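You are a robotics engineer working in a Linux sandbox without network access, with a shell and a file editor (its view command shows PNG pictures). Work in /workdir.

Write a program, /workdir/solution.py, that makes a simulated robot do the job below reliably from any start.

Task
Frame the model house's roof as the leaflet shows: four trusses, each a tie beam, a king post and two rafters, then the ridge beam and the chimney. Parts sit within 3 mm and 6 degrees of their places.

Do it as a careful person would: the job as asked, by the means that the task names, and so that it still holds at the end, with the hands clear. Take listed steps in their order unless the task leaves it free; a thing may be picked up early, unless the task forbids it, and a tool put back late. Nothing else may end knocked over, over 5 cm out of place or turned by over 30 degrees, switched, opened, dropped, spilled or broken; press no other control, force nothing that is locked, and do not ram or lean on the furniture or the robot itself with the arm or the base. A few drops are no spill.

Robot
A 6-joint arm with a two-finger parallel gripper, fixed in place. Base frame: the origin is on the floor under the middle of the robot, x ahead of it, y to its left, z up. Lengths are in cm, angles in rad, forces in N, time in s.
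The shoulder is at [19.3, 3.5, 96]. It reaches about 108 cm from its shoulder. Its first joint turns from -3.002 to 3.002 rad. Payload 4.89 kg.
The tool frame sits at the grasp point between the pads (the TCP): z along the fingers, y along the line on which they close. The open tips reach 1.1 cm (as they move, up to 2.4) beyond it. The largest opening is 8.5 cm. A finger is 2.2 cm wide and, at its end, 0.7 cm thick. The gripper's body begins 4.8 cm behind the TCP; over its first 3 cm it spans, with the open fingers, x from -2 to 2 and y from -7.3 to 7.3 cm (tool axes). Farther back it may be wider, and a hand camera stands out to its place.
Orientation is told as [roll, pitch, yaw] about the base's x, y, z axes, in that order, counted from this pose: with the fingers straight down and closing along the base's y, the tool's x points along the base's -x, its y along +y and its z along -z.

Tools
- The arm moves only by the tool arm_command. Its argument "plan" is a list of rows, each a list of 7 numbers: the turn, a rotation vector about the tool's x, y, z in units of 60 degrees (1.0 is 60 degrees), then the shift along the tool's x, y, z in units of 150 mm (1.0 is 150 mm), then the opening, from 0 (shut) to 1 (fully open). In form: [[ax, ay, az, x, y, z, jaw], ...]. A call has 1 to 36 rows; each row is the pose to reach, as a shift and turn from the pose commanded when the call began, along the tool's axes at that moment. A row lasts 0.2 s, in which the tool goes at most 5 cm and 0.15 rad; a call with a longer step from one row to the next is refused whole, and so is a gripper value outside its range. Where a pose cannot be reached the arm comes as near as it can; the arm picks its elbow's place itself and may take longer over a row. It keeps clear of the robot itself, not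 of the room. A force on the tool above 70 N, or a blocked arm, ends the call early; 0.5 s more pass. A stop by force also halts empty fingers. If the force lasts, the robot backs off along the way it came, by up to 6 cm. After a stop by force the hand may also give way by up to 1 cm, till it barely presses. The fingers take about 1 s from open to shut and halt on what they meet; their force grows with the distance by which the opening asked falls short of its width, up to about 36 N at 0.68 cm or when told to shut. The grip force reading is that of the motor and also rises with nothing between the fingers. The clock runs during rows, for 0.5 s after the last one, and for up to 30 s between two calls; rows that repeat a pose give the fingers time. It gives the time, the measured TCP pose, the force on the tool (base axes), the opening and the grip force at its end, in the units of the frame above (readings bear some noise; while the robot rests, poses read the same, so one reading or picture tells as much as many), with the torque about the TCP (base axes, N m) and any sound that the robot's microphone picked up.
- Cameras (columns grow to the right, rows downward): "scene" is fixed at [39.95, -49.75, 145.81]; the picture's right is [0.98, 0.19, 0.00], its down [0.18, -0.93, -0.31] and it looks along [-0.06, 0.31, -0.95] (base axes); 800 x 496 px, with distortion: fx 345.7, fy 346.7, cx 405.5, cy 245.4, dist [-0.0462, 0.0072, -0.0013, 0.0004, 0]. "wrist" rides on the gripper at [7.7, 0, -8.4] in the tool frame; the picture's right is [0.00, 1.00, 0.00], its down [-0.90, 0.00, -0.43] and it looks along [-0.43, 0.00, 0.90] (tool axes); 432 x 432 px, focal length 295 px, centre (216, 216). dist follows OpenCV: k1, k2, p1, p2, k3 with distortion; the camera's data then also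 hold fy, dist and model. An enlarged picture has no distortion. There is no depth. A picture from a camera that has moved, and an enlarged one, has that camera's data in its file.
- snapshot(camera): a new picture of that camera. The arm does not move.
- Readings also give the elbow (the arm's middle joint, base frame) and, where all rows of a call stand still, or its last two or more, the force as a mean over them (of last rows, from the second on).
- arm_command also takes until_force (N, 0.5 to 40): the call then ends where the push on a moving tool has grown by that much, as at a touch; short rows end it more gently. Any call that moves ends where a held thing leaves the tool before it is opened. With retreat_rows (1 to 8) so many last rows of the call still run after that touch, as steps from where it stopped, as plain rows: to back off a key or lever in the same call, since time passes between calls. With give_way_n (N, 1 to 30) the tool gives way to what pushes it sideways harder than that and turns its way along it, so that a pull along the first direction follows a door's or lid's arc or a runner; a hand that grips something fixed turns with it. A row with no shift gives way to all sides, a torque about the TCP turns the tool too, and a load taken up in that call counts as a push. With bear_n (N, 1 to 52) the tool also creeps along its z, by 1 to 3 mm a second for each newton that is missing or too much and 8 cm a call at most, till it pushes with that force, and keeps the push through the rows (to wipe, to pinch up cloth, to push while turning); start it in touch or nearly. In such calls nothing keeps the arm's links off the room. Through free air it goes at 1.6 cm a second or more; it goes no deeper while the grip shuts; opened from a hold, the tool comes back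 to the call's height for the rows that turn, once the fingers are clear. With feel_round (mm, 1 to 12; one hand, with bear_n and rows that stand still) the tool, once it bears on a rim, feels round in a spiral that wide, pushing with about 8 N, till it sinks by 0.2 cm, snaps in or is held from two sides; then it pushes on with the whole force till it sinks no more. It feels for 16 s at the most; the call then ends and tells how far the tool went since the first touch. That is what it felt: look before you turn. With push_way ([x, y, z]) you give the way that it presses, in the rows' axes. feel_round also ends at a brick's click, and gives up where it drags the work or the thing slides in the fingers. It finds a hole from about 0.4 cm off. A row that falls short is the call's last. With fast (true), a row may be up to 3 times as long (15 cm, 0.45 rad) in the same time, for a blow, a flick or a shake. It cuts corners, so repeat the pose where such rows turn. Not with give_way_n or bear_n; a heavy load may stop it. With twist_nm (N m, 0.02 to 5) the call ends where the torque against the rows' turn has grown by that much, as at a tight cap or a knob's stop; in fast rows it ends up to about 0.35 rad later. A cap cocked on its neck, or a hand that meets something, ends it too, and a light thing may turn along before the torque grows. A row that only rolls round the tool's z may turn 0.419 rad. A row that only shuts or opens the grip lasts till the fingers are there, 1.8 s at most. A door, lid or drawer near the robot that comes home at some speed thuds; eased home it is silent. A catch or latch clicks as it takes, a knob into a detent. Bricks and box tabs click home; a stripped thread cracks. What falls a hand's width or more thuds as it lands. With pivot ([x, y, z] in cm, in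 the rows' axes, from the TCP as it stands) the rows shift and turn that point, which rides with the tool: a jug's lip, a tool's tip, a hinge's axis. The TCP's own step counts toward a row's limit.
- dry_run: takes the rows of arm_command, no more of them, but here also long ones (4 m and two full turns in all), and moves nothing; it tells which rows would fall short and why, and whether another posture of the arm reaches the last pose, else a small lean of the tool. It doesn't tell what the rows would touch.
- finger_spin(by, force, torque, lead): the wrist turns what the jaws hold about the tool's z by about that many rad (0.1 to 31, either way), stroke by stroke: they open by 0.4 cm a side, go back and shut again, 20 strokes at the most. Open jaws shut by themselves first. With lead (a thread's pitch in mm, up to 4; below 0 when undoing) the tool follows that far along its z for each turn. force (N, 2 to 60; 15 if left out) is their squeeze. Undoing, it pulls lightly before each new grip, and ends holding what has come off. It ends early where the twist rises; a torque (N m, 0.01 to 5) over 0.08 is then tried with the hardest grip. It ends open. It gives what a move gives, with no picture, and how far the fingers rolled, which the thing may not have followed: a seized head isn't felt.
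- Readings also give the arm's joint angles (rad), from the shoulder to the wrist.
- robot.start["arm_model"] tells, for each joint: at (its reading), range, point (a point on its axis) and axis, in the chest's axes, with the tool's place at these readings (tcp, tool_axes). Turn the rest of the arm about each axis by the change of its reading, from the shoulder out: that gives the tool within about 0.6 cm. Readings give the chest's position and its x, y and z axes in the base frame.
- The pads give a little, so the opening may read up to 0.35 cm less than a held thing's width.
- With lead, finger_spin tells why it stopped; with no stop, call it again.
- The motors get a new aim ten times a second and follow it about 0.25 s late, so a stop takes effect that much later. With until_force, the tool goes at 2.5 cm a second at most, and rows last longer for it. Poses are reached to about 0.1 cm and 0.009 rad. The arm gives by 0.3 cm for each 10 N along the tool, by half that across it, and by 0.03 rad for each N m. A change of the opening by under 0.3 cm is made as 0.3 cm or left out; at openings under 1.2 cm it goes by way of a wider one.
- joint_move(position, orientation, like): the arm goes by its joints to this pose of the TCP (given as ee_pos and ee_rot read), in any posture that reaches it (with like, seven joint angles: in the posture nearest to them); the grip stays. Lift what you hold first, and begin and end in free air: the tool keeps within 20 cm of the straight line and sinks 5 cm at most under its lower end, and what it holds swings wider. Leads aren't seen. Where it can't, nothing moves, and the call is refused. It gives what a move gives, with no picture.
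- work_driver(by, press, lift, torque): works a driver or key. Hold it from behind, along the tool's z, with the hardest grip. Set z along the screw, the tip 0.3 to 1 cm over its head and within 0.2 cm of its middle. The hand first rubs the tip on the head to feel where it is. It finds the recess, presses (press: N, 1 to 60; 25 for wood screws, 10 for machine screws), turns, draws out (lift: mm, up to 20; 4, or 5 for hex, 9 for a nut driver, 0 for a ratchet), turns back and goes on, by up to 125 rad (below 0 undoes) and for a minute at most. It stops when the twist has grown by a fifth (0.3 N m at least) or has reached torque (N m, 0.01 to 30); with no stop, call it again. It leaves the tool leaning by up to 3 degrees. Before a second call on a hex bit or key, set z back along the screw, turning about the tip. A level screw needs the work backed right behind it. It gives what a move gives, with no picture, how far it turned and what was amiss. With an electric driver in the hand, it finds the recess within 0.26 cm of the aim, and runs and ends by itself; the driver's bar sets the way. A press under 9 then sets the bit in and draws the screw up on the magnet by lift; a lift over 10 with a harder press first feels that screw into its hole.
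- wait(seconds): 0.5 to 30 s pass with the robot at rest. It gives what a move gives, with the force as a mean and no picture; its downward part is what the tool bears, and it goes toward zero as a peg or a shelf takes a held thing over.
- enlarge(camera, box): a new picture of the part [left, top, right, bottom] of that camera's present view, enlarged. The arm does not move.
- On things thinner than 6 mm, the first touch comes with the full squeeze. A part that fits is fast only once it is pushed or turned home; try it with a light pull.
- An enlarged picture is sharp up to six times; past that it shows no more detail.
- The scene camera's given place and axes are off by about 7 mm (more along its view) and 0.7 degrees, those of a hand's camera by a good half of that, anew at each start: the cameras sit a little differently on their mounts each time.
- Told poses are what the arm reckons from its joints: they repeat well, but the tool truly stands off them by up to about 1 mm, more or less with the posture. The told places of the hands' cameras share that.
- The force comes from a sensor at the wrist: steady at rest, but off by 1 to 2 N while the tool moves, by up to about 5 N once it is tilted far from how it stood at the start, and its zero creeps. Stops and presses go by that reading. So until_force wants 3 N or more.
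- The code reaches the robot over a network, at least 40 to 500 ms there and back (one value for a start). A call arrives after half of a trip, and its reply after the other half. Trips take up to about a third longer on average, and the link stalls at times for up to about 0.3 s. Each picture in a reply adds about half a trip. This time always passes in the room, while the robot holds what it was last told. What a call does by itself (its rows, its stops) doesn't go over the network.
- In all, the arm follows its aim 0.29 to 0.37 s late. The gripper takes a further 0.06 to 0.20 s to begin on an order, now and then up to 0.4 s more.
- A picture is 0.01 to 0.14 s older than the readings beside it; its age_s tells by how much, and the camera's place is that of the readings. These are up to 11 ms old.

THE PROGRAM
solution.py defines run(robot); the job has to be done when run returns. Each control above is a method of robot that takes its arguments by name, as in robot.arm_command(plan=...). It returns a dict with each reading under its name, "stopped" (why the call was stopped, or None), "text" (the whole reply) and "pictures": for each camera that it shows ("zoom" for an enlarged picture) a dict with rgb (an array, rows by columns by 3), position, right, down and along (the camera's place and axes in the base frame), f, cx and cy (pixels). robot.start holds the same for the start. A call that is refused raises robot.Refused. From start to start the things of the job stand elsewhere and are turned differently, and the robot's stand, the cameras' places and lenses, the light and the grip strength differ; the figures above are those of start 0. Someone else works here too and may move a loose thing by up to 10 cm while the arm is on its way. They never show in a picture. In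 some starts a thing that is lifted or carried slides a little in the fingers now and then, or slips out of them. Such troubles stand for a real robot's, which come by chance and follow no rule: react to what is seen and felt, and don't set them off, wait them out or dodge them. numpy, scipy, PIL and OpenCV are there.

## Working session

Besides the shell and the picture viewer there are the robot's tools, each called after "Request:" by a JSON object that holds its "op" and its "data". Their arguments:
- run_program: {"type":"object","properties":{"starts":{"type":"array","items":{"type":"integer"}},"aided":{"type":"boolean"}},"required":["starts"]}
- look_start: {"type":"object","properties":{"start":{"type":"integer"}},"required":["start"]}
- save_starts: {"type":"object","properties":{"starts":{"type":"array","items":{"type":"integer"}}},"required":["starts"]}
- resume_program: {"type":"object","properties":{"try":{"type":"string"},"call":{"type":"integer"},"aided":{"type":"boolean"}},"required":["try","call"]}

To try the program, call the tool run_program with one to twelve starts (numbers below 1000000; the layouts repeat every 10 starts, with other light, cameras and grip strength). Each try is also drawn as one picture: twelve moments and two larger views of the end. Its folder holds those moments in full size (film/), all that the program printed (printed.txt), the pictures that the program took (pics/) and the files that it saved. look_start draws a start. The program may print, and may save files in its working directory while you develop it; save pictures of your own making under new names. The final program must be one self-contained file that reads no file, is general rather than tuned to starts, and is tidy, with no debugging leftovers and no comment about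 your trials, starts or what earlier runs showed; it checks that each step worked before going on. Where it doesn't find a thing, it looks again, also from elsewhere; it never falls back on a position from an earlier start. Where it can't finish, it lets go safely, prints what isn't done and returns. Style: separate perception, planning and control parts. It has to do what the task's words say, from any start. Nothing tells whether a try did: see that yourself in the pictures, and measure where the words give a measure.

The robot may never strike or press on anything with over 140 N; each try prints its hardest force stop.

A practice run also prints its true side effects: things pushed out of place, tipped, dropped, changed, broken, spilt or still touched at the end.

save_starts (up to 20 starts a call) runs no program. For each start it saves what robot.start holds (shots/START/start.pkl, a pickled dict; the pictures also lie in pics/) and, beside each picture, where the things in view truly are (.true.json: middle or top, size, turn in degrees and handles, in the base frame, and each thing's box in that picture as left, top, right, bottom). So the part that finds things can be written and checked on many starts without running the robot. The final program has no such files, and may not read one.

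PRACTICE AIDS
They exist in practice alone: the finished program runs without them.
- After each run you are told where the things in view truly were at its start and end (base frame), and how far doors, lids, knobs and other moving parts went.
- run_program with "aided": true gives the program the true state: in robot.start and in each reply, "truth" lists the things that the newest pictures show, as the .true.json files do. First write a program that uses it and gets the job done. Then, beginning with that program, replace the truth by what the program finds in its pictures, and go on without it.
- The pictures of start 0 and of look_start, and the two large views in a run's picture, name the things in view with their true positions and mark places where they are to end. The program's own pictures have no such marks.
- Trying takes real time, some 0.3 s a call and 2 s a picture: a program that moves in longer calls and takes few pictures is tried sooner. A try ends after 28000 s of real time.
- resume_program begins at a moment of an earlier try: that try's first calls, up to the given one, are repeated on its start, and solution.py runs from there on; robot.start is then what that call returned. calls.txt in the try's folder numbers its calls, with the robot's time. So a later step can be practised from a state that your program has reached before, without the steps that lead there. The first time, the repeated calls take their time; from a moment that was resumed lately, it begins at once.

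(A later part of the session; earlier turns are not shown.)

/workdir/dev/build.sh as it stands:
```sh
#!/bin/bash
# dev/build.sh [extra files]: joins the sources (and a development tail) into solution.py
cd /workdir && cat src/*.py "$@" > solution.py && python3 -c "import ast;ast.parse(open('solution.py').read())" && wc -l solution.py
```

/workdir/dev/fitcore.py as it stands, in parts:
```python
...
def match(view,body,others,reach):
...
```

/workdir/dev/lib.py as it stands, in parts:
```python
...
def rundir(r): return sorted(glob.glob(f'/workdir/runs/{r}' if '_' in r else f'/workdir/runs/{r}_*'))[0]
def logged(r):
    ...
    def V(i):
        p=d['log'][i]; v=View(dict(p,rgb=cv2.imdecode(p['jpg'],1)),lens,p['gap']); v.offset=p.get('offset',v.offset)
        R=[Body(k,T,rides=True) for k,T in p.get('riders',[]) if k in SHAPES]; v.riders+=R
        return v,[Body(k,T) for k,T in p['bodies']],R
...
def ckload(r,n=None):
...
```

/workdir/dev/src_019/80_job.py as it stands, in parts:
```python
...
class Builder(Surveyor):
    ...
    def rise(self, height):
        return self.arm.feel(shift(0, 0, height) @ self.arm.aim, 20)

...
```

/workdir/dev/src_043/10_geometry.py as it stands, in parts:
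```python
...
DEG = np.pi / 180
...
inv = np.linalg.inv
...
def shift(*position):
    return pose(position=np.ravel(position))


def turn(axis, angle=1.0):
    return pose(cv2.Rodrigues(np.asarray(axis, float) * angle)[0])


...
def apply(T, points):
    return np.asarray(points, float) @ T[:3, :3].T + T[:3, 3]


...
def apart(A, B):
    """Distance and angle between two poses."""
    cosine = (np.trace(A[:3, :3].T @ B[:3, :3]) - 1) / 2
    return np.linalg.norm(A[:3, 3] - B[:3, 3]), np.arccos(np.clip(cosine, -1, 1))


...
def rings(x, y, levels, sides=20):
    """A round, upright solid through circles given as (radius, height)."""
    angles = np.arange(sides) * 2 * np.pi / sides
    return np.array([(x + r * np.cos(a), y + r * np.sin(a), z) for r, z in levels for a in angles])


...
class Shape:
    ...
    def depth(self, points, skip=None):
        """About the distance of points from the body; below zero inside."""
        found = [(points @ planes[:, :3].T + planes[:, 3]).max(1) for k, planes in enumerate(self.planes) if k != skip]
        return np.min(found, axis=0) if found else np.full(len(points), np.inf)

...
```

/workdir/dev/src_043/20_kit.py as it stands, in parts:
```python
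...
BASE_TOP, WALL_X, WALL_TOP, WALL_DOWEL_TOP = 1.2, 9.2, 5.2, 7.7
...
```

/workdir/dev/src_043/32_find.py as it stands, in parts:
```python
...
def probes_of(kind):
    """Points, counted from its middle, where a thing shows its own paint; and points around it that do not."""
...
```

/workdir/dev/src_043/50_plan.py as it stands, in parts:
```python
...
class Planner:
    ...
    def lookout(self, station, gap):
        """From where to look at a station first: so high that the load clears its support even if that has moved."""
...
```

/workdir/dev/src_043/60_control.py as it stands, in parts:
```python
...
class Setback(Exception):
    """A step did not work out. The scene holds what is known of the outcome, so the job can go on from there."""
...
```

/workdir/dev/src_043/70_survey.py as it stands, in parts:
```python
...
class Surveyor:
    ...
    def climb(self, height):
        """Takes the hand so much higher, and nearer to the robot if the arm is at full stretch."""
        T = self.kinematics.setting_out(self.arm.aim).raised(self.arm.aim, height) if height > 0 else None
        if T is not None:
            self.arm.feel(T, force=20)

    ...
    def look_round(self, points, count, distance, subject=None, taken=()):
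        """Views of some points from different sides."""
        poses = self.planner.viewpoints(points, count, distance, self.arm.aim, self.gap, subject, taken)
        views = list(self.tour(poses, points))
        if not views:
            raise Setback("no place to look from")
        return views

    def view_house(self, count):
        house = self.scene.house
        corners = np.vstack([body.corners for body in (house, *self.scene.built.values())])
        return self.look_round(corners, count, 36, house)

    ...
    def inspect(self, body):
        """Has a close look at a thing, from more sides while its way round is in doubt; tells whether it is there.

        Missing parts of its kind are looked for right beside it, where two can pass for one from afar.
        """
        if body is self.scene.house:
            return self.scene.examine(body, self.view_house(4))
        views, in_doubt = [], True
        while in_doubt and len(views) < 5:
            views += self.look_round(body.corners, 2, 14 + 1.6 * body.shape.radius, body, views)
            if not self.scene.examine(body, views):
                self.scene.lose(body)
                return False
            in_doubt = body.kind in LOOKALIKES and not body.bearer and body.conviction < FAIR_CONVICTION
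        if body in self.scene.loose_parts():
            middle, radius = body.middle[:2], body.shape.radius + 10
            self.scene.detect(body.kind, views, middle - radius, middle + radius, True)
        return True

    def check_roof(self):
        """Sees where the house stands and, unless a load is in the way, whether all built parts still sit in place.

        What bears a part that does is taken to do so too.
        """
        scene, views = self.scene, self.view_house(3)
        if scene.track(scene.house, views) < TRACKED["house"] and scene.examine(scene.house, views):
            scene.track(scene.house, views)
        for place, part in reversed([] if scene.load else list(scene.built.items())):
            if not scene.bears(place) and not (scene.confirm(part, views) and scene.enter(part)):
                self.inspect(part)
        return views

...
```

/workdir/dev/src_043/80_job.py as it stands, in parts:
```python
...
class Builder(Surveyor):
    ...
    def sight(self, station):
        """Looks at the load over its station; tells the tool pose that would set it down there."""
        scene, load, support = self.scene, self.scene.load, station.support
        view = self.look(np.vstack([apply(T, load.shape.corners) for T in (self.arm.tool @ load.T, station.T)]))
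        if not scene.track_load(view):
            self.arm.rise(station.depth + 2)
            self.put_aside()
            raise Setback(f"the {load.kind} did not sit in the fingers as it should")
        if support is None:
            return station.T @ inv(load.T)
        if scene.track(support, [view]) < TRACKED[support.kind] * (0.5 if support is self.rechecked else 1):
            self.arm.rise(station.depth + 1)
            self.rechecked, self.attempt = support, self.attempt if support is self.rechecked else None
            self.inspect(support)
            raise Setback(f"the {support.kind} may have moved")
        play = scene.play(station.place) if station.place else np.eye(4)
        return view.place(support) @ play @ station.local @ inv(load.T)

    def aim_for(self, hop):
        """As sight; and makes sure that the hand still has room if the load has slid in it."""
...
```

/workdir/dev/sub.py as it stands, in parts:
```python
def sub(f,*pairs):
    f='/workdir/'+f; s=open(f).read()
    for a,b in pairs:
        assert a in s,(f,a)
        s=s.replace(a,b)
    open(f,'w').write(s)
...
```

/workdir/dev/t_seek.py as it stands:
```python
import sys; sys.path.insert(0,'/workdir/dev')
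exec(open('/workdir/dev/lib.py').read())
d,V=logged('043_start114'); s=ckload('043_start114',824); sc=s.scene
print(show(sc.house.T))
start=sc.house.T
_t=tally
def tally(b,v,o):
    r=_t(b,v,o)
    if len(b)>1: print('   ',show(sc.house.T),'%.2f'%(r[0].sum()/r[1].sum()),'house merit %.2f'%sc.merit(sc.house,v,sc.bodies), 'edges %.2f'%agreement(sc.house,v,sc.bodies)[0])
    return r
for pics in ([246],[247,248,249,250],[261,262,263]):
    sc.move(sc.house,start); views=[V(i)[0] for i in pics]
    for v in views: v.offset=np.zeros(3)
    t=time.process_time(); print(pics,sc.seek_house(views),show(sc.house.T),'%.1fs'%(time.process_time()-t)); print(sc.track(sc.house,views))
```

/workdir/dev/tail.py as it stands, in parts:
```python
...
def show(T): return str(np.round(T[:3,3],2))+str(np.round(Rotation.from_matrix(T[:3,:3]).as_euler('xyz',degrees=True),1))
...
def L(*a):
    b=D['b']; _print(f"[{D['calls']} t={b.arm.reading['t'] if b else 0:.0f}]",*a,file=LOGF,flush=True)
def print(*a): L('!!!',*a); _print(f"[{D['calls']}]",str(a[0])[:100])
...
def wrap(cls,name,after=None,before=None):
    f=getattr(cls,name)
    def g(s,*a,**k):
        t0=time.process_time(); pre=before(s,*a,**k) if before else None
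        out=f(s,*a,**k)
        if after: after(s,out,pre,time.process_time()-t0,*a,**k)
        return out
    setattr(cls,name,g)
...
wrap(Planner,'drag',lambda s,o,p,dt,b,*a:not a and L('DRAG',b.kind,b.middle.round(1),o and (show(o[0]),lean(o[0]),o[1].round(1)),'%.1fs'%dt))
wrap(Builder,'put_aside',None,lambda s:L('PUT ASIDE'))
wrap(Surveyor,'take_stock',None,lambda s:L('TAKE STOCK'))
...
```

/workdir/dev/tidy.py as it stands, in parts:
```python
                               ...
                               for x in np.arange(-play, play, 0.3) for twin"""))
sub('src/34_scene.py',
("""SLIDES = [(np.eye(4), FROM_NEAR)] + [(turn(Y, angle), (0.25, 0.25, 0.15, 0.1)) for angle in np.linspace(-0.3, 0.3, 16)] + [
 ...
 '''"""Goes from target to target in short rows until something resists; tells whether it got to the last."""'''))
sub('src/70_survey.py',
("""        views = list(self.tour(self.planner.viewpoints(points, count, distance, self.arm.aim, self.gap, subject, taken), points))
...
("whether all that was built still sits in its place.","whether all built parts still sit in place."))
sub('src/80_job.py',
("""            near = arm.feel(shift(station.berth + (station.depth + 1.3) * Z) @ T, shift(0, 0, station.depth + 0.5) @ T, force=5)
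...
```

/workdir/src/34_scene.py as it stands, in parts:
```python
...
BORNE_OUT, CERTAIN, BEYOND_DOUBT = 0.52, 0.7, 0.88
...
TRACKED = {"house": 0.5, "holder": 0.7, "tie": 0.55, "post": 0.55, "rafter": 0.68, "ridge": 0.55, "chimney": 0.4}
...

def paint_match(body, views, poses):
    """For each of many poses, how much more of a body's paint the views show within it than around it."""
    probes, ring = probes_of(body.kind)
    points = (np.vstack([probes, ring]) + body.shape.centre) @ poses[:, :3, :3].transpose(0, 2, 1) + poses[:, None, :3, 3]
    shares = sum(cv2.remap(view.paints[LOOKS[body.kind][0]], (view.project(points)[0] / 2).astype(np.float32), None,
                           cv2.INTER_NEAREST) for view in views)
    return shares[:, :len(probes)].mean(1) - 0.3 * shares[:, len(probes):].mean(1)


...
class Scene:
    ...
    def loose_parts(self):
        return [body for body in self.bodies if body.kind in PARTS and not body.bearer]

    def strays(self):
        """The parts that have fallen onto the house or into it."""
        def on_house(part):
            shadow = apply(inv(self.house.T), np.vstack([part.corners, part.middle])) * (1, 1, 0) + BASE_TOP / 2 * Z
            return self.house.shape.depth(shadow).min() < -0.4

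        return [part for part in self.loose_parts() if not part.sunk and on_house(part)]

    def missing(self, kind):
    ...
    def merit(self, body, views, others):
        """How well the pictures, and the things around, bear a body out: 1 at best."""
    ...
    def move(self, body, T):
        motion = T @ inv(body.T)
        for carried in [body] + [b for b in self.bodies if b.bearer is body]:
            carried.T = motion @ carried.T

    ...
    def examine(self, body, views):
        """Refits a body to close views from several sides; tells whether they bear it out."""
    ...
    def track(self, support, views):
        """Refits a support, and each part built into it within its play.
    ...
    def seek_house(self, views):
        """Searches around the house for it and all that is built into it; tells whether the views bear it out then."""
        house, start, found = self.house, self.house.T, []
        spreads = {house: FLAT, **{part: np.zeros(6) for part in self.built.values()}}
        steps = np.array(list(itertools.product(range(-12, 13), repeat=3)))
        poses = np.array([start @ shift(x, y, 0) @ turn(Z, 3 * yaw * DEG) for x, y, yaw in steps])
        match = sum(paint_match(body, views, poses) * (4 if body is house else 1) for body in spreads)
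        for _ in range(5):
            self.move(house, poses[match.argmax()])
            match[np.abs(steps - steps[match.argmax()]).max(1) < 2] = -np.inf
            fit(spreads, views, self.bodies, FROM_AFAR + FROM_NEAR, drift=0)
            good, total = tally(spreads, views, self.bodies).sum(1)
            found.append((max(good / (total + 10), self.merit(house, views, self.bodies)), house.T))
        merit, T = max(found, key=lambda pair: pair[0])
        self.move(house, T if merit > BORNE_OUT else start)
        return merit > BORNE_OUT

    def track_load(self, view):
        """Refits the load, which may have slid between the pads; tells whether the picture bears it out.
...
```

```bash
cd /workdir && python3 - <<'E'
import sys; sys.path.insert(0,'dev')
from sub import sub
sub('src/34_scene.py',
('''def paint_match(body, views, poses):
    """For each of many poses, how much more of a body's paint the views show within it than around it."""
    probes, ring = probes_of(body.kind)
    points = (np.vstack([probes, ring]) + body.shape.centre) @ poses[:, :3, :3].transpose(0, 2, 1) + poses[:, None, :3, 3]
''','''def paint_match(body, views, motions):
    """After each of many motions, how much more of a body's paint the views show within it than around it."""
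    probes, ring = probes_of(body.kind)
    points = apply(body.T, np.vstack([probes, ring]) + body.shape.centre)
    points = points @ motions[:, :3, :3].transpose(0, 2, 1) + motions[:, None, :3, 3]
'''),
('''        match = sum(paint_match(body, views, poses) * (4 if body is house else 1) for body in spreads)''',
'''        match = sum(paint_match(body, views, poses @ inv(start)) * (4 if body is house else 1) for body in spreads)'''))
E
export OMP_NUM_THREADS=1 OPENBLAS_NUM_THREADS=1; python3 dev/t_seek.py
```

```text
[57.05 46.81 73.9 ][ -0.1   0.  -44.8]
    [55.87 44.07 73.91][ -0.1   0.  -49.4] 0.68 house merit 0.47 edges 0.70
    [55.87 44.07 73.91][ -0.1   0.  -49.4] 0.67 house merit 0.47 edges 0.69
    [56.01 44.61 73.91][ -0.1   0.  -44.8] 0.18 house merit 0.18 edges 0.10
    [55.87 44.07 73.91][ -0.1   0.  -49.5] 0.68 house merit 0.47 edges 0.70
    [60.41 48.   73.9 ][ -0.1   0.  -49.3] 0.42 house merit 0.17 edges 0.17
[246] True [55.87 44.07 73.91][ -0.1   0.  -49.5] 2.8s
    [55.86 44.06 73.9 ][ -0.1  -0.  -49.5] 0.80 house merit 0.49 edges 0.81
0.7215463239166153
    [55.95 44.01 73.91][ -0.1   0.  -49.6] 0.66 house merit 0.71 edges 0.71
    [56.36 43.54 73.91][ -0.1   0.  -49.5] 0.37 house merit 0.44 edges 0.24
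    [55.95 44.01 73.91][ -0.1   0.  -49.6] 0.66 house merit 0.71 edges 0.71
    [55.95 44.01 73.91][ -0.1   0.  -49.6] 0.66 house merit 0.72 edges 0.71
    [56.34 43.56 73.91][ -0.1   0.  -49.4] 0.38 house merit 0.45 edges 0.26
[247, 248, 249, 250] True [55.95 44.01 73.91][ -0.1   0.  -49.6] 9.4s
    [55.96 43.98 73.91][ -0.1  -0.  -49.6] 0.78 house merit 0.78 edges 0.82
0.738335843542732
    [55.89 44.09 73.91][ -0.1   0.  -49.6] 0.73 house merit 0.79 edges 0.81
    [55.89 44.09 73.91][ -0.1   0.  -49.6] 0.73 house merit 0.79 edges 0.81
    [55.89 44.09 73.91][ -0.1   0.  -49.6] 0.73 house merit 0.79 edges 0.81
    [56.43 43.47 73.91][ -0.1   0.  -49.6] 0.32 house merit 0.46 edges 0.26
    [60.45 48.   73.9 ][ -0.1   0.  -49.5] 0.45 house merit 0.41 edges 0.37
[261, 262, 263] True [55.89 44.09 73.91][ -0.1   0.  -49.6] 7.1s
    [55.9  44.1  73.91][ -0.1  -0.  -49.6] 0.79 house merit 0.81 edges 0.83
0.7925166360728039
```

```bash
cd /workdir && python3 - <<'E'
import sys; sys.path.insert(0,'dev')
from sub import sub
sub('src/70_survey.py',
('''        if body is self.scene.house:
            return self.scene.examine(body, self.view_house(4))
''','''        if body is self.scene.house:
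            return bool(self.locate_house())
'''),
('''    def check_roof(self):''','''    def locate_house(self):
        """Sees where the house stands, and looks from farther off if it has moved; tells the close views of it."""
        scene, house, views = self.scene, self.scene.house, self.view_house(3)
        if scene.track(house, views) < TRACKED["house"] + 0.1:
            around = house.middle + rings(0, 0, [(house.shape.radius + 10, 0)], 12)
            if not scene.seek_house(views + self.look_round(around, 3, 44 + 10 * next(self.staggers), house, views)):
                raise Setback("the house is not to be found")
            views = self.view_house(3)
            scene.track(house, views)
        return views

    def check_roof(self):'''),
('''        scene, views = self.scene, self.view_house(3)
        if scene.track(scene.house, views) < TRACKED["house"] and scene.examine(scene.house, views):
            scene.track(scene.house, views)
''','''        scene, views = self.scene, self.locate_house()
'''))
E
cat src/60_control.py; grep -n "def way" -A45 src/40_motion.py
```

```text
# ======================================================================================================
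# Control
# ======================================================================================================

MAX_ROWS, ROW_SHIFT, ROW_TURN = 36, 4.4, 0.13
GUARD_FORCE = 12.0


class Setback(Exception):
    """A step did not work out. The scene holds what is known of the outcome, so the job can go on from there."""


class Slip(Setback):
    """What the fingers held has left them."""


class NoWay(Setback):
    """The arm has no clear way to a pose, and has not set out for it."""


def eased(poses):
    """Rows along closely spaced poses that ease in and out, in as many runs as their number calls for."""
    effort = np.cumsum([0] + [max(np.divide(apart(A, B), (ROW_SHIFT, ROW_TURN))) + 1e-9
                              for A, B in zip(poses[:-1], poses[1:])])
    runs = int(np.ceil(effort[-1] / (MAX_ROWS - 3)))
    length = effort[-1] / runs
    rows = np.arange(int(np.ceil(length)) + 2) + 0.5
    speed = np.minimum(1, np.minimum(rows, len(rows) - rows) / 2)
    for run in range(runs):
        marks = np.interp(length * (run + np.cumsum(speed) / speed.sum()), effort, np.arange(len(poses)))
        yield [blend(poses[int(k)], poses[min(int(k) + 1, len(poses) - 1)], k % 1) for k in marks]


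class Arm:
    """Sends moves to the robot, and keeps its last readings and the aim from which the next rows count."""

    def __init__(self, robot):
        self.robot, self.reading = robot, robot.start
        self.aim, self.doubt, self.opening, self.held_width = self.tool, 0.5, min(self.gap, FULL_GAP), 0.0

    @property
    def tool(self):
        turned = Rotation.from_euler("xyz", self.reading["ee_rot"]).as_matrix()
        return pose(turned, self.reading["ee_pos"]) @ DOWN

    @property
    def gap(self):
        return self.reading["finger_gap"]

    def send(self, poses, **options):
        """One call; tells whether the tool got to the last of the poses."""
        back = inv(self.aim)
        plan = [[*(rotation_vector(back @ T) / (60 * DEG)).tolist(), *((back @ T)[:3, 3] / 15).tolist(),
                 float(self.opening / FULL_GAP)] for T in poses]
        self.reading = self.robot.arm_command(plan=plan, **options)
        if self.gap < self.held_width - 0.6:
            self.lose_aim()
            raise Slip("a part slipped out of the fingers")
        distance, angle = apart(self.tool, poses[-1])
        if self.reading["stopped"] or distance > 0.6 or angle > 0.04:
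            self.lose_aim()
            return False
        if apart(self.aim, poses[-1])[0] > 0.5:
            self.aim, self.doubt = blend(poses[-1], self.tool, self.doubt), max(0.2, self.doubt / (1 + self.doubt))
        else:
            self.aim = poses[-1]
        return True

    def lose_aim(self):
        """After a stop the aim is only known to be near the tool; the next moves tell it better."""
        self.aim, self.doubt = self.tool, 0.9

    def follow(self, legs, safe_height):
        """Goes along legs of closely spaced poses; tells whether it got to the end.

        A leg that ends below the safe height stops at a touch, unless it leads upwards.
        """
        calls, start = [], self.aim
        for leg in legs:
            guarded = leg[-1][2, 3] < min(safe_height, start[2, 3] + 0.5 * apart(start, leg[-1])[0])
            options = {"until_force": GUARD_FORCE} if guarded else {}
            for rows in eased([start, *leg]):
                if calls and calls[-1][1] == options and len(calls[-1][0]) + len(rows) <= MAX_ROWS:
                    calls[-1][0].extend(rows)
                else:
                    calls.append((rows, options))
            start = leg[-1]
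        return all(self.send(rows, **options) for rows, options in calls)

    def feel(self, *targets, force=4.0, step=0.5):
        """Goes from target to target in short rows until something resists; tells whether it got to the last."""
        poses = [T for A, B in zip((self.aim, *targets), targets) for T in straight(A, B, step, 0.04)]
        return all(self.send(poses[k:k + MAX_ROWS], until_force=force) for k in range(0, len(poses), MAX_ROWS))

    def rise(self, height):
        return height <= 0 or self.feel(shift(0, 0, height) @ self.aim, force=20)

    def draw_back(self, distance):
        return self.feel(self.aim @ shift(0, 0, -distance), force=8)

    def press(self, T, force, step):
        """Pushes down to T; tells by how much the upward force grew, and the torque about the pads' axis."""
        before = self.reading
        self.feel(T, force=force, step=step)
        force, torque = (np.subtract(self.reading[name], before[name]) for name in ("wrist_force", "wrist_torque"))
        return force[2], abs(torque @ T[:3, 1])

    def feel_round(self):
        """Bears down on a rim and feels round for the hole."""
        self.send([self.aim] * 2, bear_n=8.0, feel_round=3.0, push_way=(-self.aim[2, :3]).tolist())
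        self.lose_aim()

    def rub(self, T, force):
        """Goes straight to T while bearing down on what lies under the fingertips."""
        self.send([self.aim] * 4 + straight(self.aim, T, 0.4), bear_n=force, push_way=(-self.aim[2, :3]).tolist())
        self.lose_aim()

    def grip(self, opening):
        self.opening, self.held_width = opening, 0.0
        self.send([self.aim] * 3)

    def photograph(self, zoom, centre):
        if zoom < 1.15:
            return self.robot.snapshot(camera="wrist")["pictures"]["wrist"]
        half = 216 / zoom
        u, v = np.clip(centre, half, 432 - half).tolist()
        return self.robot.enlarge(camera="wrist", box=[u - half, v - half, u + half, v + half])["pictures"]["zoom"]
188:    def way(self, A, B, gap, load=None):
189-        """Legs that lead from A to B, as low as leaves them room; None if there are none."""
190-        ends = [max(self.room(T, gap, load), -0.3) for T in (A, B)]
191-
192-        def clear(poses, need):
193-            return all(self.room(T, gap, load) >= need for T in poses)
194-
195-        distance, angle = np.linalg.norm((A - B)[:2, 3]), apart(A, B)[1]
196-        if distance < 6 and angle < 0.3 and clear(straight(A, B)[:-1], min(*ends, 1.5) - 0.3):
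197-            return [straight(A, B)]
198-        lowest = self.table + (17 if distance > 15 else 8)
199-        for height in np.arange(max(min(A[2, 3], B[2, 3]), lowest), self.table + 46, 2.5):
200-            up, over = (T if T[2, 3] > height - 0.5 else self.kinematics.raised(T, height - T[2, 3]) for T in (A, B))
201-            if up is None or over is None:
202-                continue
203-            across = self.swing(up, over)
204-            if (clear([up, *across], 2.0) and (up is A or clear(straight(A, up), min(ends[0], 0.3) - 0.3))
205-                    and (over is B or clear(straight(over, B), min(ends[1], 0.3) - 0.3))):
206-                return [straight(A, up)] * (up is not A) + [across] + [straight(over, B)] * (over is not B)
207-        return None
208-
209-
210-def straight(A, B, spacing=1.0, turning=0.1):
211-    distance, angle = apart(A, B)
212-    count = int(np.ceil(max(distance / spacing, angle / turning, 1)))
213-    return [blend(A, B, k / count) for k in range(1, count + 1)]
214-
```

```bash
cd /workdir && python3 - <<'E'
import sys; sys.path.insert(0,'dev')
from sub import sub
sub('src/34_scene.py',
('''    def strays(self):
        """The parts that have fallen onto the house or into it."""
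        def on_house(part):
            shadow = apply(inv(self.house.T), np.vstack([part.corners, part.middle])) * (1, 1, 0) + BASE_TOP / 2 * Z
            return self.house.shape.depth(shadow).min() < -0.4

        return [part for part in self.loose_parts() if not part.sunk and on_house(part)]
''','''    def loose_on_house(self):
        def on_house(part):
            shadow = apply(inv(self.house.T), np.vstack([part.corners, part.middle])) * (1, 1, 0) + BASE_TOP / 2 * Z
            return self.house.shape.depth(shadow).min() < -0.4

        return [part for part in self.loose_parts() if on_house(part)]

    def strays(self):
        """The parts that have fallen onto the house or into it."""
        return [part for part in self.loose_on_house() if not part.sunk]
'''),
('''        house, start, found = self.house, self.house.T, []
''','''        house, start, loose, found = self.house, self.house.T, self.loose_on_house(), []
'''),
('''        self.move(house, T if merit > BORNE_OUT else start)
''','''        self.move(house, T if merit > BORNE_OUT else start)
        for part in loose:
            part.T, part.views = house.T @ inv(start) @ part.T, []
'''))
sub('src/70_survey.py',
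('''        if body is self.scene.house:
            return bool(self.locate_house())
''','''        if body in self.scene.loose_on_house():
            self.locate_house()
'''))
sub('src/80_job.py',
('''            self.arm.rise(station.depth + 1)
            self.rechecked, self.attempt = support, self.attempt if support is self.rechecked else None
            self.inspect(support)
''','''            self.arm.rise(station.depth + 1)
            self.climb(self.planner.lookout(station, self.gap)[2, 3] - self.arm.aim[2, 3])
            self.rechecked, self.attempt = support, self.attempt if support is self.rechecked else None
            if support is scene.house:
                self.locate_house()
            else:
                self.inspect(support)
'''))
E
grep -n "\.views" src/*.py
```

```text
src/20_kit.py:118:        self.sunk, self.examined, self.views = 0.0, False, []
src/34_scene.py:196:        part.T, part.rides, part.bearer, part.examined, part.views = kept @ inv(grasp.T), True, None, False, []
src/34_scene.py:329:        body.examined, body.views = True, views
src/34_scene.py:340:            body.views, body.examined = [], False
src/34_scene.py:343:        if body.views and not body.flat:
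src/34_scene.py:344:            fit({body: leeway(body)}, body.views + [view], self.bodies, FROM_NEAR[1:])
src/34_scene.py:345:        body.views = body.views[-2:] + [view]
src/34_scene.py:358:            body.examined, body.views = False, []
src/34_scene.py:406:            part.T, part.views = house.T @ inv(start) @ part.T, []
```

```bash
cd /workdir && python3 - <<'E'
import sys; sys.path.insert(0,'dev')
from sub import sub
sub('src/34_scene.py',
('''        """Searches around the house for it and all that is built into it; tells whether the views bear it out then."""
        house, start, loose, found = self.house, self.house.T, self.loose_on_house(), []
''','''        """Searches for the house, with all that is on it, around its old place; tells whether the views bear it out.

        Less will do for that place itself, where fallen parts may hide the house.
        """
        house, start, loose = self.house, self.house.T, self.loose_on_house()
        found = [(self.merit(house, views, self.bodies) + 0.12, start)]
'''))
E
cat > dev/t_seek2.py <<'E'
import sys,re; sys.path.insert(0,'/workdir/dev')
exec(open('/workdir/dev/lib.py').read())
rng=np.random.default_rng(int(sys.argv[1]))
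for st in sys.argv[1:]:
    r=f'043_start{st}'; d,V=logged(r)
    calls=[int(re.match(r'\[(\d+)',l).group(1)) for l in open(rundir(r)+'/log.txt') if 'ROOF' in l]
    for c in calls[:6]:
        s=ckload(r,c); sc=s.scene; true=sc.house.T
        pics=[i for i,p in enumerate(d['log']) if int(p['name'].split()[0])<=c][-3:]
        views=[V(i)[0] for i in pics]
        for v in views: v.offset=np.zeros(3)
        h=sc.house; a=rng.uniform(0,6.28); dist=rng.choice([.6,1,2,4,7,10]); yaw=rng.uniform(-.5,.5)*min(1,dist/5)
        M=shift(h.middle+dist*np.array([np.cos(a),np.sin(a),0]))@turn(Z,yaw)@shift(-h.middle); sc.move(h,M@h.T)
        t=time.process_time(); t0=sc.track(h,views); ok=sc.seek_house(views); dt=time.process_time()-t; t1=sc.track(h,views)
        print(st,c,len(sc.built),dist,'%.0f'%(yaw/DEG),'track %.2f'%t0,ok,'%.2f'%t1,'err',np.round(apart(true,h.T),3),'%.0fs'%dt,'BAD'*int(apart(true,h.T)[0]>.15),flush=True)
E
export OMP_NUM_THREADS=1 OPENBLAS_NUM_THREADS=1; (python3 dev/t_seek2.py 110 111 112 113 > /tmp/a.txt 2>&1 &  python3 dev/t_seek2.py 115 116 117 118 119 > /tmp/b.txt 2>&1; wait); cat /tmp/a.txt /tmp/b.txt
```

```text
110 130 4 4.0 10 track 0.07 True 0.83 err [0.012 0.   ] 4s 
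110 207 8 4.0 -12 track 0.14 True 0.82 err [0.005 0.   ] 6s 
110 340 12 10.0 12 track 0.12 True 0.82 err [0.009 0.001] 8s 
110 617 16 0.6 -0 track 0.48 True 0.82 err [0.015 0.001] 10s 
110 640 17 10.0 -25 track 0.11 True 0.83 err [0.025 0.002] 10s 
110 664 18 1.0 -0 track 0.20 True 0.81 err [0.012 0.   ] 11s 
111 129 4 2.0 5 track 0.11 True 0.80 err [0.009 0.001] 3s 
111 205 8 2.0 -3 track 0.13 True 0.79 err [0.006 0.   ] 6s 
111 455 12 4.0 -1 track 0.09 True 0.79 err [0.008 0.   ] 8s 
111 729 16 10.0 -7 track 0.10 True 0.71 err [0.027 0.   ] 10s 
111 752 17 2.0 6 track 0.14 True 0.71 err [0.011 0.   ] 11s 
111 776 18 4.0 21 track 0.12 True 0.71 err [0.003 0.001] 12s 
112 161 4 7.0 -26 track 0.10 True 0.81 err [0.008 0.001] 4s 
112 240 8 1.0 -2 track 0.18 True 0.82 err [0.01 0.  ] 6s 
112 417 12 2.0 1 track 0.12 True 0.83 err [0.001 0.   ] 9s 
112 733 16 2.0 -5 track 0.15 True 0.81 err [0.004 0.   ] 11s 
112 757 17 4.0 19 track 0.12 True 0.77 err [0.014 0.001] 11s 
112 780 18 10.0 -12 track 0.10 True 0.72 err [0.004 0.001] 12s 
113 133 4 10.0 -20 track 0.11 True 0.82 err [0.004 0.   ] 4s 
113 209 8 4.0 21 track 0.14 True 0.85 err [0.004 0.   ] 6s 
113 353 12 10.0 23 track 0.13 True 0.84 err [0.006 0.   ] 8s 
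113 567 16 7.0 26 track 0.10 True 0.83 err [0.005 0.   ] 11s 
113 589 17 4.0 -6 track 0.13 True 0.84 err [0.002 0.   ] 11s 
113 611 18 10.0 -20 track 0.14 True 0.84 err [0.005 0.001] 11s 
115 145 3 1.0 1 track 0.16 True 0.83 err [0.067 0.   ] 3s 
115 181 3 4.0 -23 track 0.08 True 0.83 err [0.104 0.001] 3s 
115 238 4 4.0 -4 track 0.07 True 0.80 err [0.006 0.   ] 3s 
115 315 8 4.0 -3 track 0.10 True 0.81 err [0.004 0.   ] 6s 
115 584 12 2.0 -1 track 0.11 True 0.80 err [0.006 0.   ] 8s 
115 780 16 1.0 -1 track 0.25 True 0.76 err [0.023 0.   ] 11s 
116 127 4 1.0 4 track 0.17 True 0.81 err [0.007 0.   ] 3s 
116 204 8 4.0 7 track 0.14 True 0.83 err [0. 0.] 6s 
116 372 12 2.0 9 track 0.17 True 0.83 err [0.005 0.   ] 8s 
116 581 16 2.0 9 track 0.15 True 0.83 err [0.01 0.  ] 11s 
116 603 17 4.0 4 track 0.12 True 0.82 err [0.003 0.   ] 12s 
116 626 18 0.6 3 track 0.32 True 0.82 err [0.006 0.   ] 12s 
117 173 4 0.6 -2 track 0.28 True 0.76 err [0.013 0.   ] 4s 
117 249 8 4.0 -7 track 0.10 True 0.74 err [0.004 0.   ] 6s 
117 463 12 7.0 -8 track 0.11 True 0.75 err [0.017 0.   ] 8s 
117 745 16 1.0 2 track 0.20 True 0.70 err [0.012 0.001] 11s 
117 767 17 10.0 -21 track 0.10 True 0.66 err [0.016 0.001] 12s 
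117 798 18 4.0 9 track 0.10 True 0.66 err [0.015 0.001] 12s 
118 129 4 2.0 3 track 0.14 True 0.85 err [0.013 0.   ] 4s 
118 207 8 1.0 3 track 0.22 True 0.85 err [0.013 0.   ] 6s 
118 384 12 1.0 4 track 0.25 True 0.85 err [0.015 0.   ] 9s 
118 567 16 10.0 -25 track 0.15 True 0.84 err [0.004 0.002] 11s 
118 590 17 4.0 21 track 0.13 True 0.85 err [0.005 0.001] 12s 
118 614 18 2.0 1 track 0.10 True 0.85 err [0.018 0.   ] 12s 
119 144 4 2.0 -4 track 0.07 True 0.77 err [0.008 0.001] 3s 
119 221 8 7.0 -17 track 0.09 True 0.78 err [0.003 0.   ] 6s 
119 475 12 0.6 0 track 0.54 True 0.78 err [0.015 0.001] 8s 
119 866 16 2.0 -5 track 0.16 True 0.75 err [0.008 0.   ] 11s 
119 889 17 0.6 3 track 0.30 True 0.72 err [0.01 0.  ] 11s 
119 913 18 7.0 -18 track 0.12 True 0.73 err [0.011 0.001] 12s 
```

```bash
cd /workdir && python3 - <<'E'
import re
t=open('dev/tail.py').read()
if 'seek_house' not in t:
    t=t.replace("wrap(Builder,'put_aside'","wrap(Scene,'seek_house',lambda s,o,p,dt,v:L('SEEK',o,len(v),show(s.house.T),'moved',show(inv(p)@s.house.T),'%.1fs'%dt),lambda s,v:s.house.T)\nwrap(Builder,'put_aside'",1)
    open('dev/tail.py','w').write(t)
E
echo "dict(resume='/workdir/runs/043_start114/ck824.pkl')" > dev/cfg.txt; dev/build.sh dev/tail.py; for s in 110 113 117; do grep checkpoint runs/043_start$s/log.txt | awk '{printf "%s:%s ",$5,$7}'; echo; done
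```

```text
2760 solution.py
47:0 66:1 84:2 105:3 124:4 130:4 148:5 165:6 183:7 201:8 207:8 229:9 249:10 270:11 279:11 285:11 316:11 334:12 340:12 363:12 380:13 403:13 420:14 442:14 459:15 479:15 495:15 510:15 525:15 532:15 538:15 549:15 555:15 567:15 573:15 594:15 611:16 617:16 634:17 640:17 658:18 664:18 
50:0 70:1 89:2 108:3 127:4 133:4 150:5 168:6 186:7 203:8 209:8 230:9 250:10 292:10 310:11 330:11 347:12 353:12 388:12 407:13 431:13 449:14 465:14 484:14 501:15 510:15 525:15 543:15 561:16 567:16 583:17 589:17 605:18 611:18 
88:0 107:1 128:2 149:3 167:4 173:4 190:5 207:6 225:7 243:8 249:8 270:9 312:9 330:9 348:10 376:10 394:11 416:11 433:11 436:11 457:12 463:12 510:12 530:13 604:13 610:13 639:13 657:14 675:14 709:15 723:15 739:16 745:16 761:17 767:17 774:17 792:18 798:18 
```

Request:
{"op": "resume_program", "data": {"try": "043_start114", "call": 824}}

```text
start 114: the program ran to its end; ended at 2499 s after 185 calls; force stops 0; side effects: none; picture: runs/044_start114/film.png
truly, at the start (base frame, cm): model house middle [55.5, 48.5, 77.8], turned -45.0 degrees; rafter middle [23.6, 55.9, 74.7], turned 132.0 degrees; rafter middle [35.1, 45.8, 74.7], turned 121.0 degrees; rafter middle [31.9, 61.4, 75.8], turned 5.0 degrees; rafter middle [62.3, 69.0, 74.7], turned -24.0 degrees; rafter middle [13.1, 74.8, 74.7], turned 22.0 degrees; rafter middle [43.7, 82.1, 74.7], turned -168.0 degrees; rafter middle [27.9, 71.9, 75.3], turned -51.0 degrees; rafter middle [54.1, 81.7, 74.7], turned 42.0 degrees; tie beam middle [62.1, 29.2, 74.7], turned 41.0 degrees; king post middle [78.6, 13.0, 79.5], turned -47.0 degrees; tie beam middle [74.7, 31.3, 74.7], turned -126.0 degrees; king post middle [82.0, 16.2, 79.5], turned -47.0 degrees;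 tie beam middle [84.1, 46.3, 74.7], turned 132.0 degrees; king post middle [85.5, 19.4, 79.5], turned -47.0 degrees; tie beam middle [79.4, 24.9, 74.7], turned 37.0 degrees
truly, at the end (base frame, cm): model house middle [54.8, 45.4, 77.8], turned -50.0 degrees; rafter middle [54.7, 50.2, 83.2], turned 130.0 degrees; rafter middle [52.8, 34.0, 83.2], turned -50.0 degrees; rafter middle [45.4, 42.5, 83.2], turned 131.0 degrees; rafter middle [62.0, 41.7, 83.2], turned -50.0 degrees; rafter middle [59.1, 54.2, 83.2], turned 131.0 degrees; rafter middle [66.5, 45.6, 83.2], turned -49.0 degrees; rafter middle [50.0, 46.4, 83.2], turned 131.0 degrees; rafter middle [57.3, 37.9, 83.2], turned -50.0 degrees; tie beam middle [49.1, 38.3, 79.9], turned 130.0 degrees; king post middle [62.8, 49.9, 84.3], turned -50.0 degrees; tie beam middle [53.7, 42.1, 79.9], turned 131.0 degrees; king post middle [49.1, 38.3, 84.3], turned -49.0 degrees; tie beam middle [58.3, 46.0, 79.9], turned 130.0 degrees; king post middle [53.7, 42.2, 84.3], turned -49.0 degrees; tie beam middle [62.8, 49.9, 79.9], turned -50.0 degrees
[860] Trying again: the house may have moved.
[1009] The roof is framed.
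```

```bash
cd /workdir && head -40 runs/044_start114/log.txt | cut -c1-200
```

```text
[824 t=2046] --- checkpoint 824 built 14
[830 t=2054] detect rafter [([77.9, 33.2, 75.2], 0.85, False)] missing 0 0.6s
[830 t=2054] --- checkpoint 830 built 14
[834 t=2067]   examine pic 4 rafter True 0.91 True [77.9  33.18 75.11][  0.  -25.8  90.4] moved [-0.01  0.01 -0.07][-0.1 -0.   0.1]
[834 t=2067]  route rafter [77.9 33.2 75.1] 3.9 [(1.4, 3.0, 'house', 'lean 30 camz 0.50')] 1.7s
[834 t=2067] TAKE rafter [77.9  33.18 75.11][  0.  -25.8  90.4] tip [-0.4  0.  -0.4] lean 4 camz 0.07
[836 t=2073]   follow pic 5 rafter True 0.97 True [77.93 33.16 75.11][  0.  -25.8  90.4] moved [-0.02 -0.04  0.01][ 0. -0.  0.]
[838 t=2079]   grip 0 gap 1.4 27.5 F [0.3, 1.9, 0.9]
[839 t=2081] PUT rafter 3 on the far side
[848 t=2098] ROOF house 0.12 [-0.02 -0.01] [0.14, 0.1, 0.16, 0.11, 0.08, 0.06, 0.1, -0.03, 0.12, 0.1, 0.06, 0.05, 0.07, 0.13]
[854 t=2111] SEEK True 6 [55.95 44.03 73.89][ -0.1   0.  -49.6] moved [ 1.17 -2.72  0.  ][-0.  -0.  -5.1] 12.8s
[860 t=2133] ROOF house 0.77 [-0.08  0.01] [0.69, 0.67, 0.84, 0.79, 0.71, 0.61, 0.69, 0.78, 0.77, 0.82, 0.87, 0.85, 0.83, 0.88]
[860 t=2133] !!! Trying again: the house may have moved.
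[860 t=2133] PUT ASIDE
[864 t=2147]   grip 3.4 gap 3.4 0.1 F [0.9, 1.6, 1.1]
[864 t=2147] DROP rafter [70.5 25.7 76.3] house frame [23.4 -0.8  2.4]
[865 t=2150] --- checkpoint 865 built 14
[871 t=2158] detect rafter [([70.2, 25.7, 75.2], 0.83, False)] missing 0 0.6s
[871 t=2158] --- checkpoint 871 built 14
[871 t=2158] IN THE WAY of ridge [] 2.1s
[871 t=2158]  route ridge [47.5 34.4 74.8] 8.9 [(1.5, 2.3, None, 'lean 45 camz 0.71')] 0.3s
[871 t=2158] TAKE ridge [47.5  34.41 74.78][ -0.   -0.  123.4] tip [-6.6  0.   0.6] lean 45 camz 0.71
[874 t=2170]   follow pic 19 ridge True 0.78 True [47.23 34.14 74.78][ -0.    0.  126.4] moved [-0.08  0.37 -0.  ][-0.  0.  3.]
[876 t=2176]   grip 0 gap 1.48 26.7 F [1.1, 1.9, 0.2]
[877 t=2178] PUT None
[880 t=2195]   sight pic 20 load 0.78 slid [ 0.1 -0. ] -4.9  off  [-0.02 -0.13  2.41] [-4.7  1.2 -0.1]
[883 t=2201]   press True twist 0.01 dF [-0.2  0.4  0.6] short [-0.    0.04  0.28]
[884 t=2201]   sight pic 21 load 0.78 slid [-0.05  0.14] -0.0  off  [ 0.01  0.09 -0.07] [-0.2 -0.1 -0.1]
[885 t=2204]   grip 3.1 gap 3.08 0.1 F [1.4, 1.9, -1.0]
[887 t=2207]   follow pic 22 ridge True 0.90 False [80.96 36.22 74.74][-0.2  0.5 26.5] moved [-0.04 -0.   -0.04][ 0.   0.4 -0. ]
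[887 t=2207] --- checkpoint 887 built 14
[892 t=2222]   examine pic 24 rafter True 0.93 True [70.17 25.63 75.11][ -0.  -25.8  -0.2] moved [-0.03 -0.08 -0.06][ 0.5 -0.2 -0.1]
[892 t=2222]  route rafter [70.2 25.6 75.1] 3.9 [(1.4, 3.0, 'house', 'lean 30 camz 0.50')] 0.2s
[892 t=2222] TAKE rafter [70.17 25.63 75.11][ -0.  -25.8  -0.2] tip [-0.4  0.  -0.4] lean 4 camz 0.07
[894 t=2226]   follow pic 25 rafter True 0.96 True [70.19 25.69 75.11][ -0.  -25.8  -0.2] moved [ 0.02  0.06 -0.01][-0.  0. -0.]
[896 t=2232]   grip 0 gap 1.4 26.6 F [1.2, 1.9, 0.9]
[897 t=2234] PUT rafter 3 on the far side
[899 t=2238]   sight pic 26 load 0.95 slid [-0.03  0.04] -0.5 house 0.87 [ 0.05 -0.07] off  [0.39 0.   9.65] [-0.1 -0.4  0.1]
[902 t=2243]   sight pic 27 load 0.96 slid [-0.01  0.02] -0.1 house 0.88 [-0.01  0.04] off  [ 0.01 -0.06  1.75] [0.1 0.1 0.3]
[904 t=2247]   press True twist 0.02 dF [-0.6  0.2 -0.2] short [ 0.02 -0.04  0.05]
```

```bash
cd /workdir && grep -n "house 0\.\|ROOF\|TAKE\|PUT\|send\|!!!" runs/043_start114/log.txt | awk -F'[][ ]' '$2>=640 && $2<=800' | cut -c1-190; sed -n '785,792p' runs/043_start114/calls.txt | cut -c1-260; cat src/40_motion.py | sed -n 1,187p
```

```text
492:[643 t=1602] PUT holder
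502:[656 t=1631] TAKE rafter [42.22 78.98 78.65][-16.6 -88.6 151.6] tip [-1.2  0.  -0.6] lean 29 camz -0.48
505:[662 t=1651] PUT rafter 2 on the far side
506:[664 t=1659]   sight pic 204 load 0.86 slid [0.22 0.35] -0.7 house 0.76 [-0.   -0.04] off  [-0.    0.07  9.71] [-0.2 -0.5  0.3]
507:[667 t=1664]   sight pic 205 load 0.92 slid [ 0. -0.] 0.1 house 0.81 [-0.    0.01] off  [0.04 0.02 1.73] [-0.   0.2 -0.2]
510:[671 t=1670]   sight pic 206 load 0.95 slid [-0.01  0.03] -0.1 house 0.80 [0.02 0.01] off  [0.02 0.02 0.04] [0.1 0.1 0.2]
522:[678 t=1705]    send 35 [4.0] False off [ 0.07  0.15 -1.91] 0.009 F [2.8, 4.6, 5.3] M [-0.13, -0.06, -0.06] gap 0.0  [] 
536:[697 t=1750]    send 35 [4.0] False off [ 0.05  0.06 -1.87] 0.007 F [1.9, 4.2, 4.6] M [-0.11, -0.02, -0.01] gap 0.0  [] 
550:[716 t=1795]    send 35 [4.0] False off [ 0.05  0.24 -1.87] 0.010 F [3.2, 5.1, 5.6] M [-0.1, 0.02, 0.06] gap 0.0  [] 
564:[734 t=1843]    send 35 [4.0] False off [-0.05  0.09 -1.65] 0.014 F [2.8, 4.3, 4.2] M [-0.15, -0.05, -0.08] gap 0.0  [] 
578:[752 t=1894]    send 27 [4.0] True off [ 0.02  0.01 -0.03] 0.003 F [1.1, 3.4, 2.3] M [-0.28, 0.11, -0.03] gap 0.0   
582:[757 t=1903] TAKE rafter [54.9  73.42 74.63][ 90.  -0. 133.] tip [ 0.1  0.3 -0.2] lean 45 camz 0.71
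585:[762 t=1921] PUT holder
598:[781 t=1952] TAKE rafter [42.5  79.17 78.67][ 20.1 -87.9 114.6] tip [-1.2  0.  -0.6] lean 28 camz -0.47
601:[787 t=1970] PUT rafter 3 on the far side
603:[798 t=1993] !!! Trying again: the house may have moved.
605:[798 t=1993] PUT rafter 3 on the far side
785 1965.7 s arm_command
786 1967.5 s arm_command
787 1970.3 s arm_command
788 1978.1 s arm_command
789 1978.3 s enlarge
790 1981.5 s arm_command
791 1984.3 s arm_command
792 1984.5 s enlarge


# ======================================================================================================
# Planning: reach, room and ways
# ======================================================================================================

FULL_GAP = 8.5
DOWN = pose(np.diag([-1.0, 1.0, -1.0]))
HAND_MARGINS = np.array([0.0, 0.03, 0.25, 0.3, 0.3, 0.3, 0.6, 0.6, 0.6, 0.6])
LINK_RADIUS = 6.0
# Turns of the first joint, and for each the least turn of the second that keeps the elbow off the robot's body.
ELBOW_CLEAR = (-2.0, -1.7, 0.4, 0.7, 1.6, 1.9), (0.4, -0.5, -0.5, -0.24, -0.07, 0.2)
IN_PASSING = np.array([0.04, 0.01, 0.15, 0.04, 0.15, 0.04])


class Kinematics:
    """The six-joint arm with its elbow up, sized from the robot's own description."""

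    def __init__(self, start):
        model = start["arm_model"]
        used = [0, 1, 3, 4, 5, 6]
        point, axis = np.array(model["point"])[used], np.array(model["axis"])[used]
        self.base = point[0] + start["chest position"]
        self.upper = np.linalg.norm(np.cross(point[2] - point[1], axis[1]))
        self.fore = np.linalg.norm(np.cross(point[3] - point[2], axis[1]))
        self.side = (point[4] - point[0]) @ axis[1]
        self.link = abs((point[5] - point[4]) @ axis[4])
        self.hand = (np.array(model["tcp"]) - point[4]) @ axis[5]
        low, high = np.array(model["range"])[used].T
        self.low = np.maximum(low + 0.06, (-9, -9, 0.36, -9, 0.4, -9))
        self.high = np.minimum(high - 0.06, (9, 9, 2.7, 9, 2.74, 9))
        self.leeway = np.zeros(6)

    def solve(self, T):
        """Joint angles for a tool pose, whatever the joints' ranges; None where there are none."""
        along = T[:3, 2]
        centre = T[:3, 3] - self.hand * along - self.base
        span = np.hypot(*centre[:2])
        if span < self.side + 8:
            return None
        pan = np.arctan2(centre[1], centre[0]) - np.arcsin(self.side / span)
        radial, lateral = np.array([np.cos(pan), np.sin(pan), 0]), np.array([-np.sin(pan), np.cos(pan), 0])
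        a_r, a_l, a_z = along @ radial, along @ lateral, along[2]
        pitch = np.arctan2(-a_r, -a_z)
        link = np.cos(pitch) * radial - np.sin(pitch) * Z
        r, z = centre @ radial - self.link * np.cos(pitch), centre[2] + self.link * np.sin(pitch)
        cosine = (r * r + z * z - self.upper ** 2 - self.fore ** 2) / (2 * self.upper * self.fore)
        if abs(cosine) > 1.01:
            return None
        elbow = np.arccos(np.clip(cosine, -1, 1))
        shoulder = np.arctan2(r, z) - np.arctan2(self.fore * np.sin(elbow), self.upper + self.fore * cosine)
        return np.array([pan, shoulder, elbow, shoulder + elbow - pitch, np.arccos(np.clip(a_l, -1, 1)),
                         np.arctan2(T[:3, 1] @ link, -T[:3, 0] @ link)])

    def strain(self, q):
        """How far each joint is beyond its easy range."""
        strain = np.maximum(self.low - q, q - self.high)
        strain[1] = max(strain[1], np.interp(q[0], *ELBOW_CLEAR) - q[1])
        return strain

    def elbow_clear(self, q):
        """The joint angles with the upper arm tipped forward as far as the robot's body calls for."""
        return q + max(0.0, np.interp(q[0], *ELBOW_CLEAR) - IN_PASSING[1] / 2 - q[1]) * np.array([0, 1, -1, 0, 0, 0])

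    def joints(self, T):
        """Joint angles for a tool pose, or None where it is out of easy reach."""
        q = self.solve(T)
        return q if q is not None and (self.strain(q) < self.leeway).all() else None

    def setting_out(self, T):
        """A copy for ways that begin at T: they may go somewhat beyond the easy range, and as far as T does."""
        wider, q = copy.copy(self), self.solve(T)
        wider.leeway = IN_PASSING if q is None else np.maximum(IN_PASSING, self.strain(q) + 0.03)
        return wider

    def raised(self, T, rise):
        """The pose so much higher, drawn in towards the robot or pushed out as far as its reach calls for."""
        for pull in sorted(np.arange(-int(rise), 1.5 * rise + 0.1, 0.5), key=abs):
            higher = shift(rise * Z - pull * self.outward(T[:3, 3])) @ T
            if self.joints(higher) is not None:
                return higher
        return None

    def skeleton(self, q):
        """The tool's pose, and the points from the elbow out to the back of the hand."""
        radial, lateral = np.array([np.cos(q[0]), np.sin(q[0]), 0]), np.array([-np.sin(q[0]), np.cos(q[0]), 0])
        pitch = q[1] + q[2] - q[3]
        elbow = self.base + self.upper * (np.sin(q[1]) * radial + np.cos(q[1]) * Z)
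        wrist = elbow + self.fore * (np.sin(q[1] + q[2]) * radial + np.cos(q[1] + q[2]) * Z)
        link = np.cos(pitch) * radial - np.sin(pitch) * Z
        along = np.cos(q[4]) * lateral - np.sin(q[4]) * (np.sin(pitch) * radial + np.cos(pitch) * Z)
        centre = wrist + self.side * lateral + self.link * link
        T = frame(np.cross(link, along), along, centre + self.hand * along) @ turn(Z, q[5])
        return T, np.array([elbow, wrist, wrist + self.side * lateral, centre, centre + (self.hand - 18) * along])

    def bearing(self, point):
        return np.arctan2(point[1] - self.base[1], point[0] - self.base[0])

    def outward(self, point):
        return unit((np.asarray(point) - self.base) * (1, 1, 0))


@functools.lru_cache(None)
def hand_solids(gap):
    """The hand's boxes as (inverse pose, half sizes, corners with their margin)."""
    return [(inv(B), half, apply(B, box(*np.outer(half + margin, (-1, 1)).ravel())))
            for (B, half), margin in zip(hand_boxes(gap), HAND_MARGINS)]


@functools.lru_cache(None)
def hand_hull(gap):
    corners = np.vstack([corners * (1, side, 1) for _, _, corners in hand_solids(gap) for side in (1, -1)])
    return corners[ConvexHull(corners).vertices]


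def hand_distance(points, gap, room=3.0):
    """How far the nearest of some points, given in the tool frame, is from the hand, if that is less than the room."""
    points = np.column_stack([points[:, 0], np.abs(points[:, 1]), points[:, 2]])
    for (back, half, corners), margin in zip(hand_solids(gap), HAND_MARGINS):
        close = points[(points[:, 2] < corners[:, 2].max() + room) & (points[:, 2] > corners[:, 2].min() - room)]
        if len(close) and room >= 0:
            outside = np.abs(apply(back, close)) - half
            distance = np.linalg.norm(np.maximum(outside, 0), axis=1) + np.minimum(outside.max(1), 0)
            room = min(room, distance.min() - margin)
    return room


class Space:
    """The things on the table as a cloud of points, to tell how much room the robot and its load have."""

    def __init__(self, kinematics, bodies, table):
        self.kinematics, self.table = kinematics, table
        self.wall = next((inv(body.T)[0] - (0, 0, 0, LEAFLET_DEPTH + 1)
                          for body in bodies if body.kind == "leaflet"), None)
        self.cloud = np.vstack([apply(body.T, body.shape.surface) for body in bodies] or [np.zeros((1, 3))])
        self.coarse = self.cloud[::7]
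        self.tree = cKDTree(self.cloud)

    def near(self, point, radius):
        return self.cloud[self.tree.query_ball_point(point, radius, return_sorted=False)]

    def hand_room(self, T, gap):
        """The least room around hand and arm at a tool pose, up to 3 cm; below zero where they cannot be."""
        q = self.kinematics.joints(T)
        if q is None:
            return -9.0
        corners, joints = apply(T, hand_hull(gap)), self.kinematics.skeleton(q)[1]
        room = min(3.0, corners[:, 2].min() - self.table, joints[:, 2].min() - LINK_RADIUS - self.table,
                   np.hypot(*(np.vstack([joints[3:], corners]) - self.kinematics.base).T[:2]).min() - 16)
        if self.wall is not None:
            normal, offset = self.wall[:3], self.wall[3]
            room = min(room, -(corners @ normal).max() - offset, -(joints @ normal).max() - offset - LINK_RADIUS)
        if room >= 0:
            room = hand_distance(apply(inv(T), self.near(apply(T, (1, 0, -6)), 14)), gap, room)
        tall = self.coarse[self.coarse[:, 2] > joints[:, 2].min() - LINK_RADIUS - room]
        for a, b in zip(joints[:-1], joints[1:]) if len(tall) and room >= 0 else ():
            share = np.clip((tall - a) @ (b - a) / ((b - a) @ (b - a)), 0, 1)
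            room = min(room, np.linalg.norm(tall - a - np.outer(share, b - a), axis=1).min() - LINK_RADIUS)
        return room

    def least_room(self, poses, gap):
        room = 3.0
        for T in poses:
            room = min(room, self.hand_room(T, gap)) if room >= 0 else room
        return room

    def load_room(self, shape, T, above=-np.inf):
        """The least room around a part at a pose, up to 3 cm, towards all that reaches above a height."""
        room = min(3.0, apply(T, shape.corners)[:, 2].min() - self.table) if above < self.table else 3.0
        points = self.near(apply(T, shape.centre), shape.radius + 3)
        points = points[points[:, 2] > above]
        return min(room, shape.depth(apply(inv(T), points)).min()) if len(points) else room

    def room(self, T, gap, load=None):
        """As hand_room, with a load: a body whose pose is given in the tool frame."""
        room = self.hand_room(T, gap)
        return room if load is None or room < 0 else min(room, self.load_room(load.shape, T @ load.T))

    def swing(self, A, B):
        """Poses along which the joints turn evenly from A to B."""
        a, b = self.kinematics.joints(A), self.kinematics.joints(B)
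        if a is None or b is None:
            return straight(A, B)
        count = int(np.ceil(max(np.abs(b - a).max() / 0.12, np.abs(b - a)[:3].max() / 0.025, 1)))
        between = (self.kinematics.elbow_clear(a + (b - a) * k / count) for k in range(1, count))
        return [self.kinematics.skeleton(q)[0] for q in between] + [B]
```

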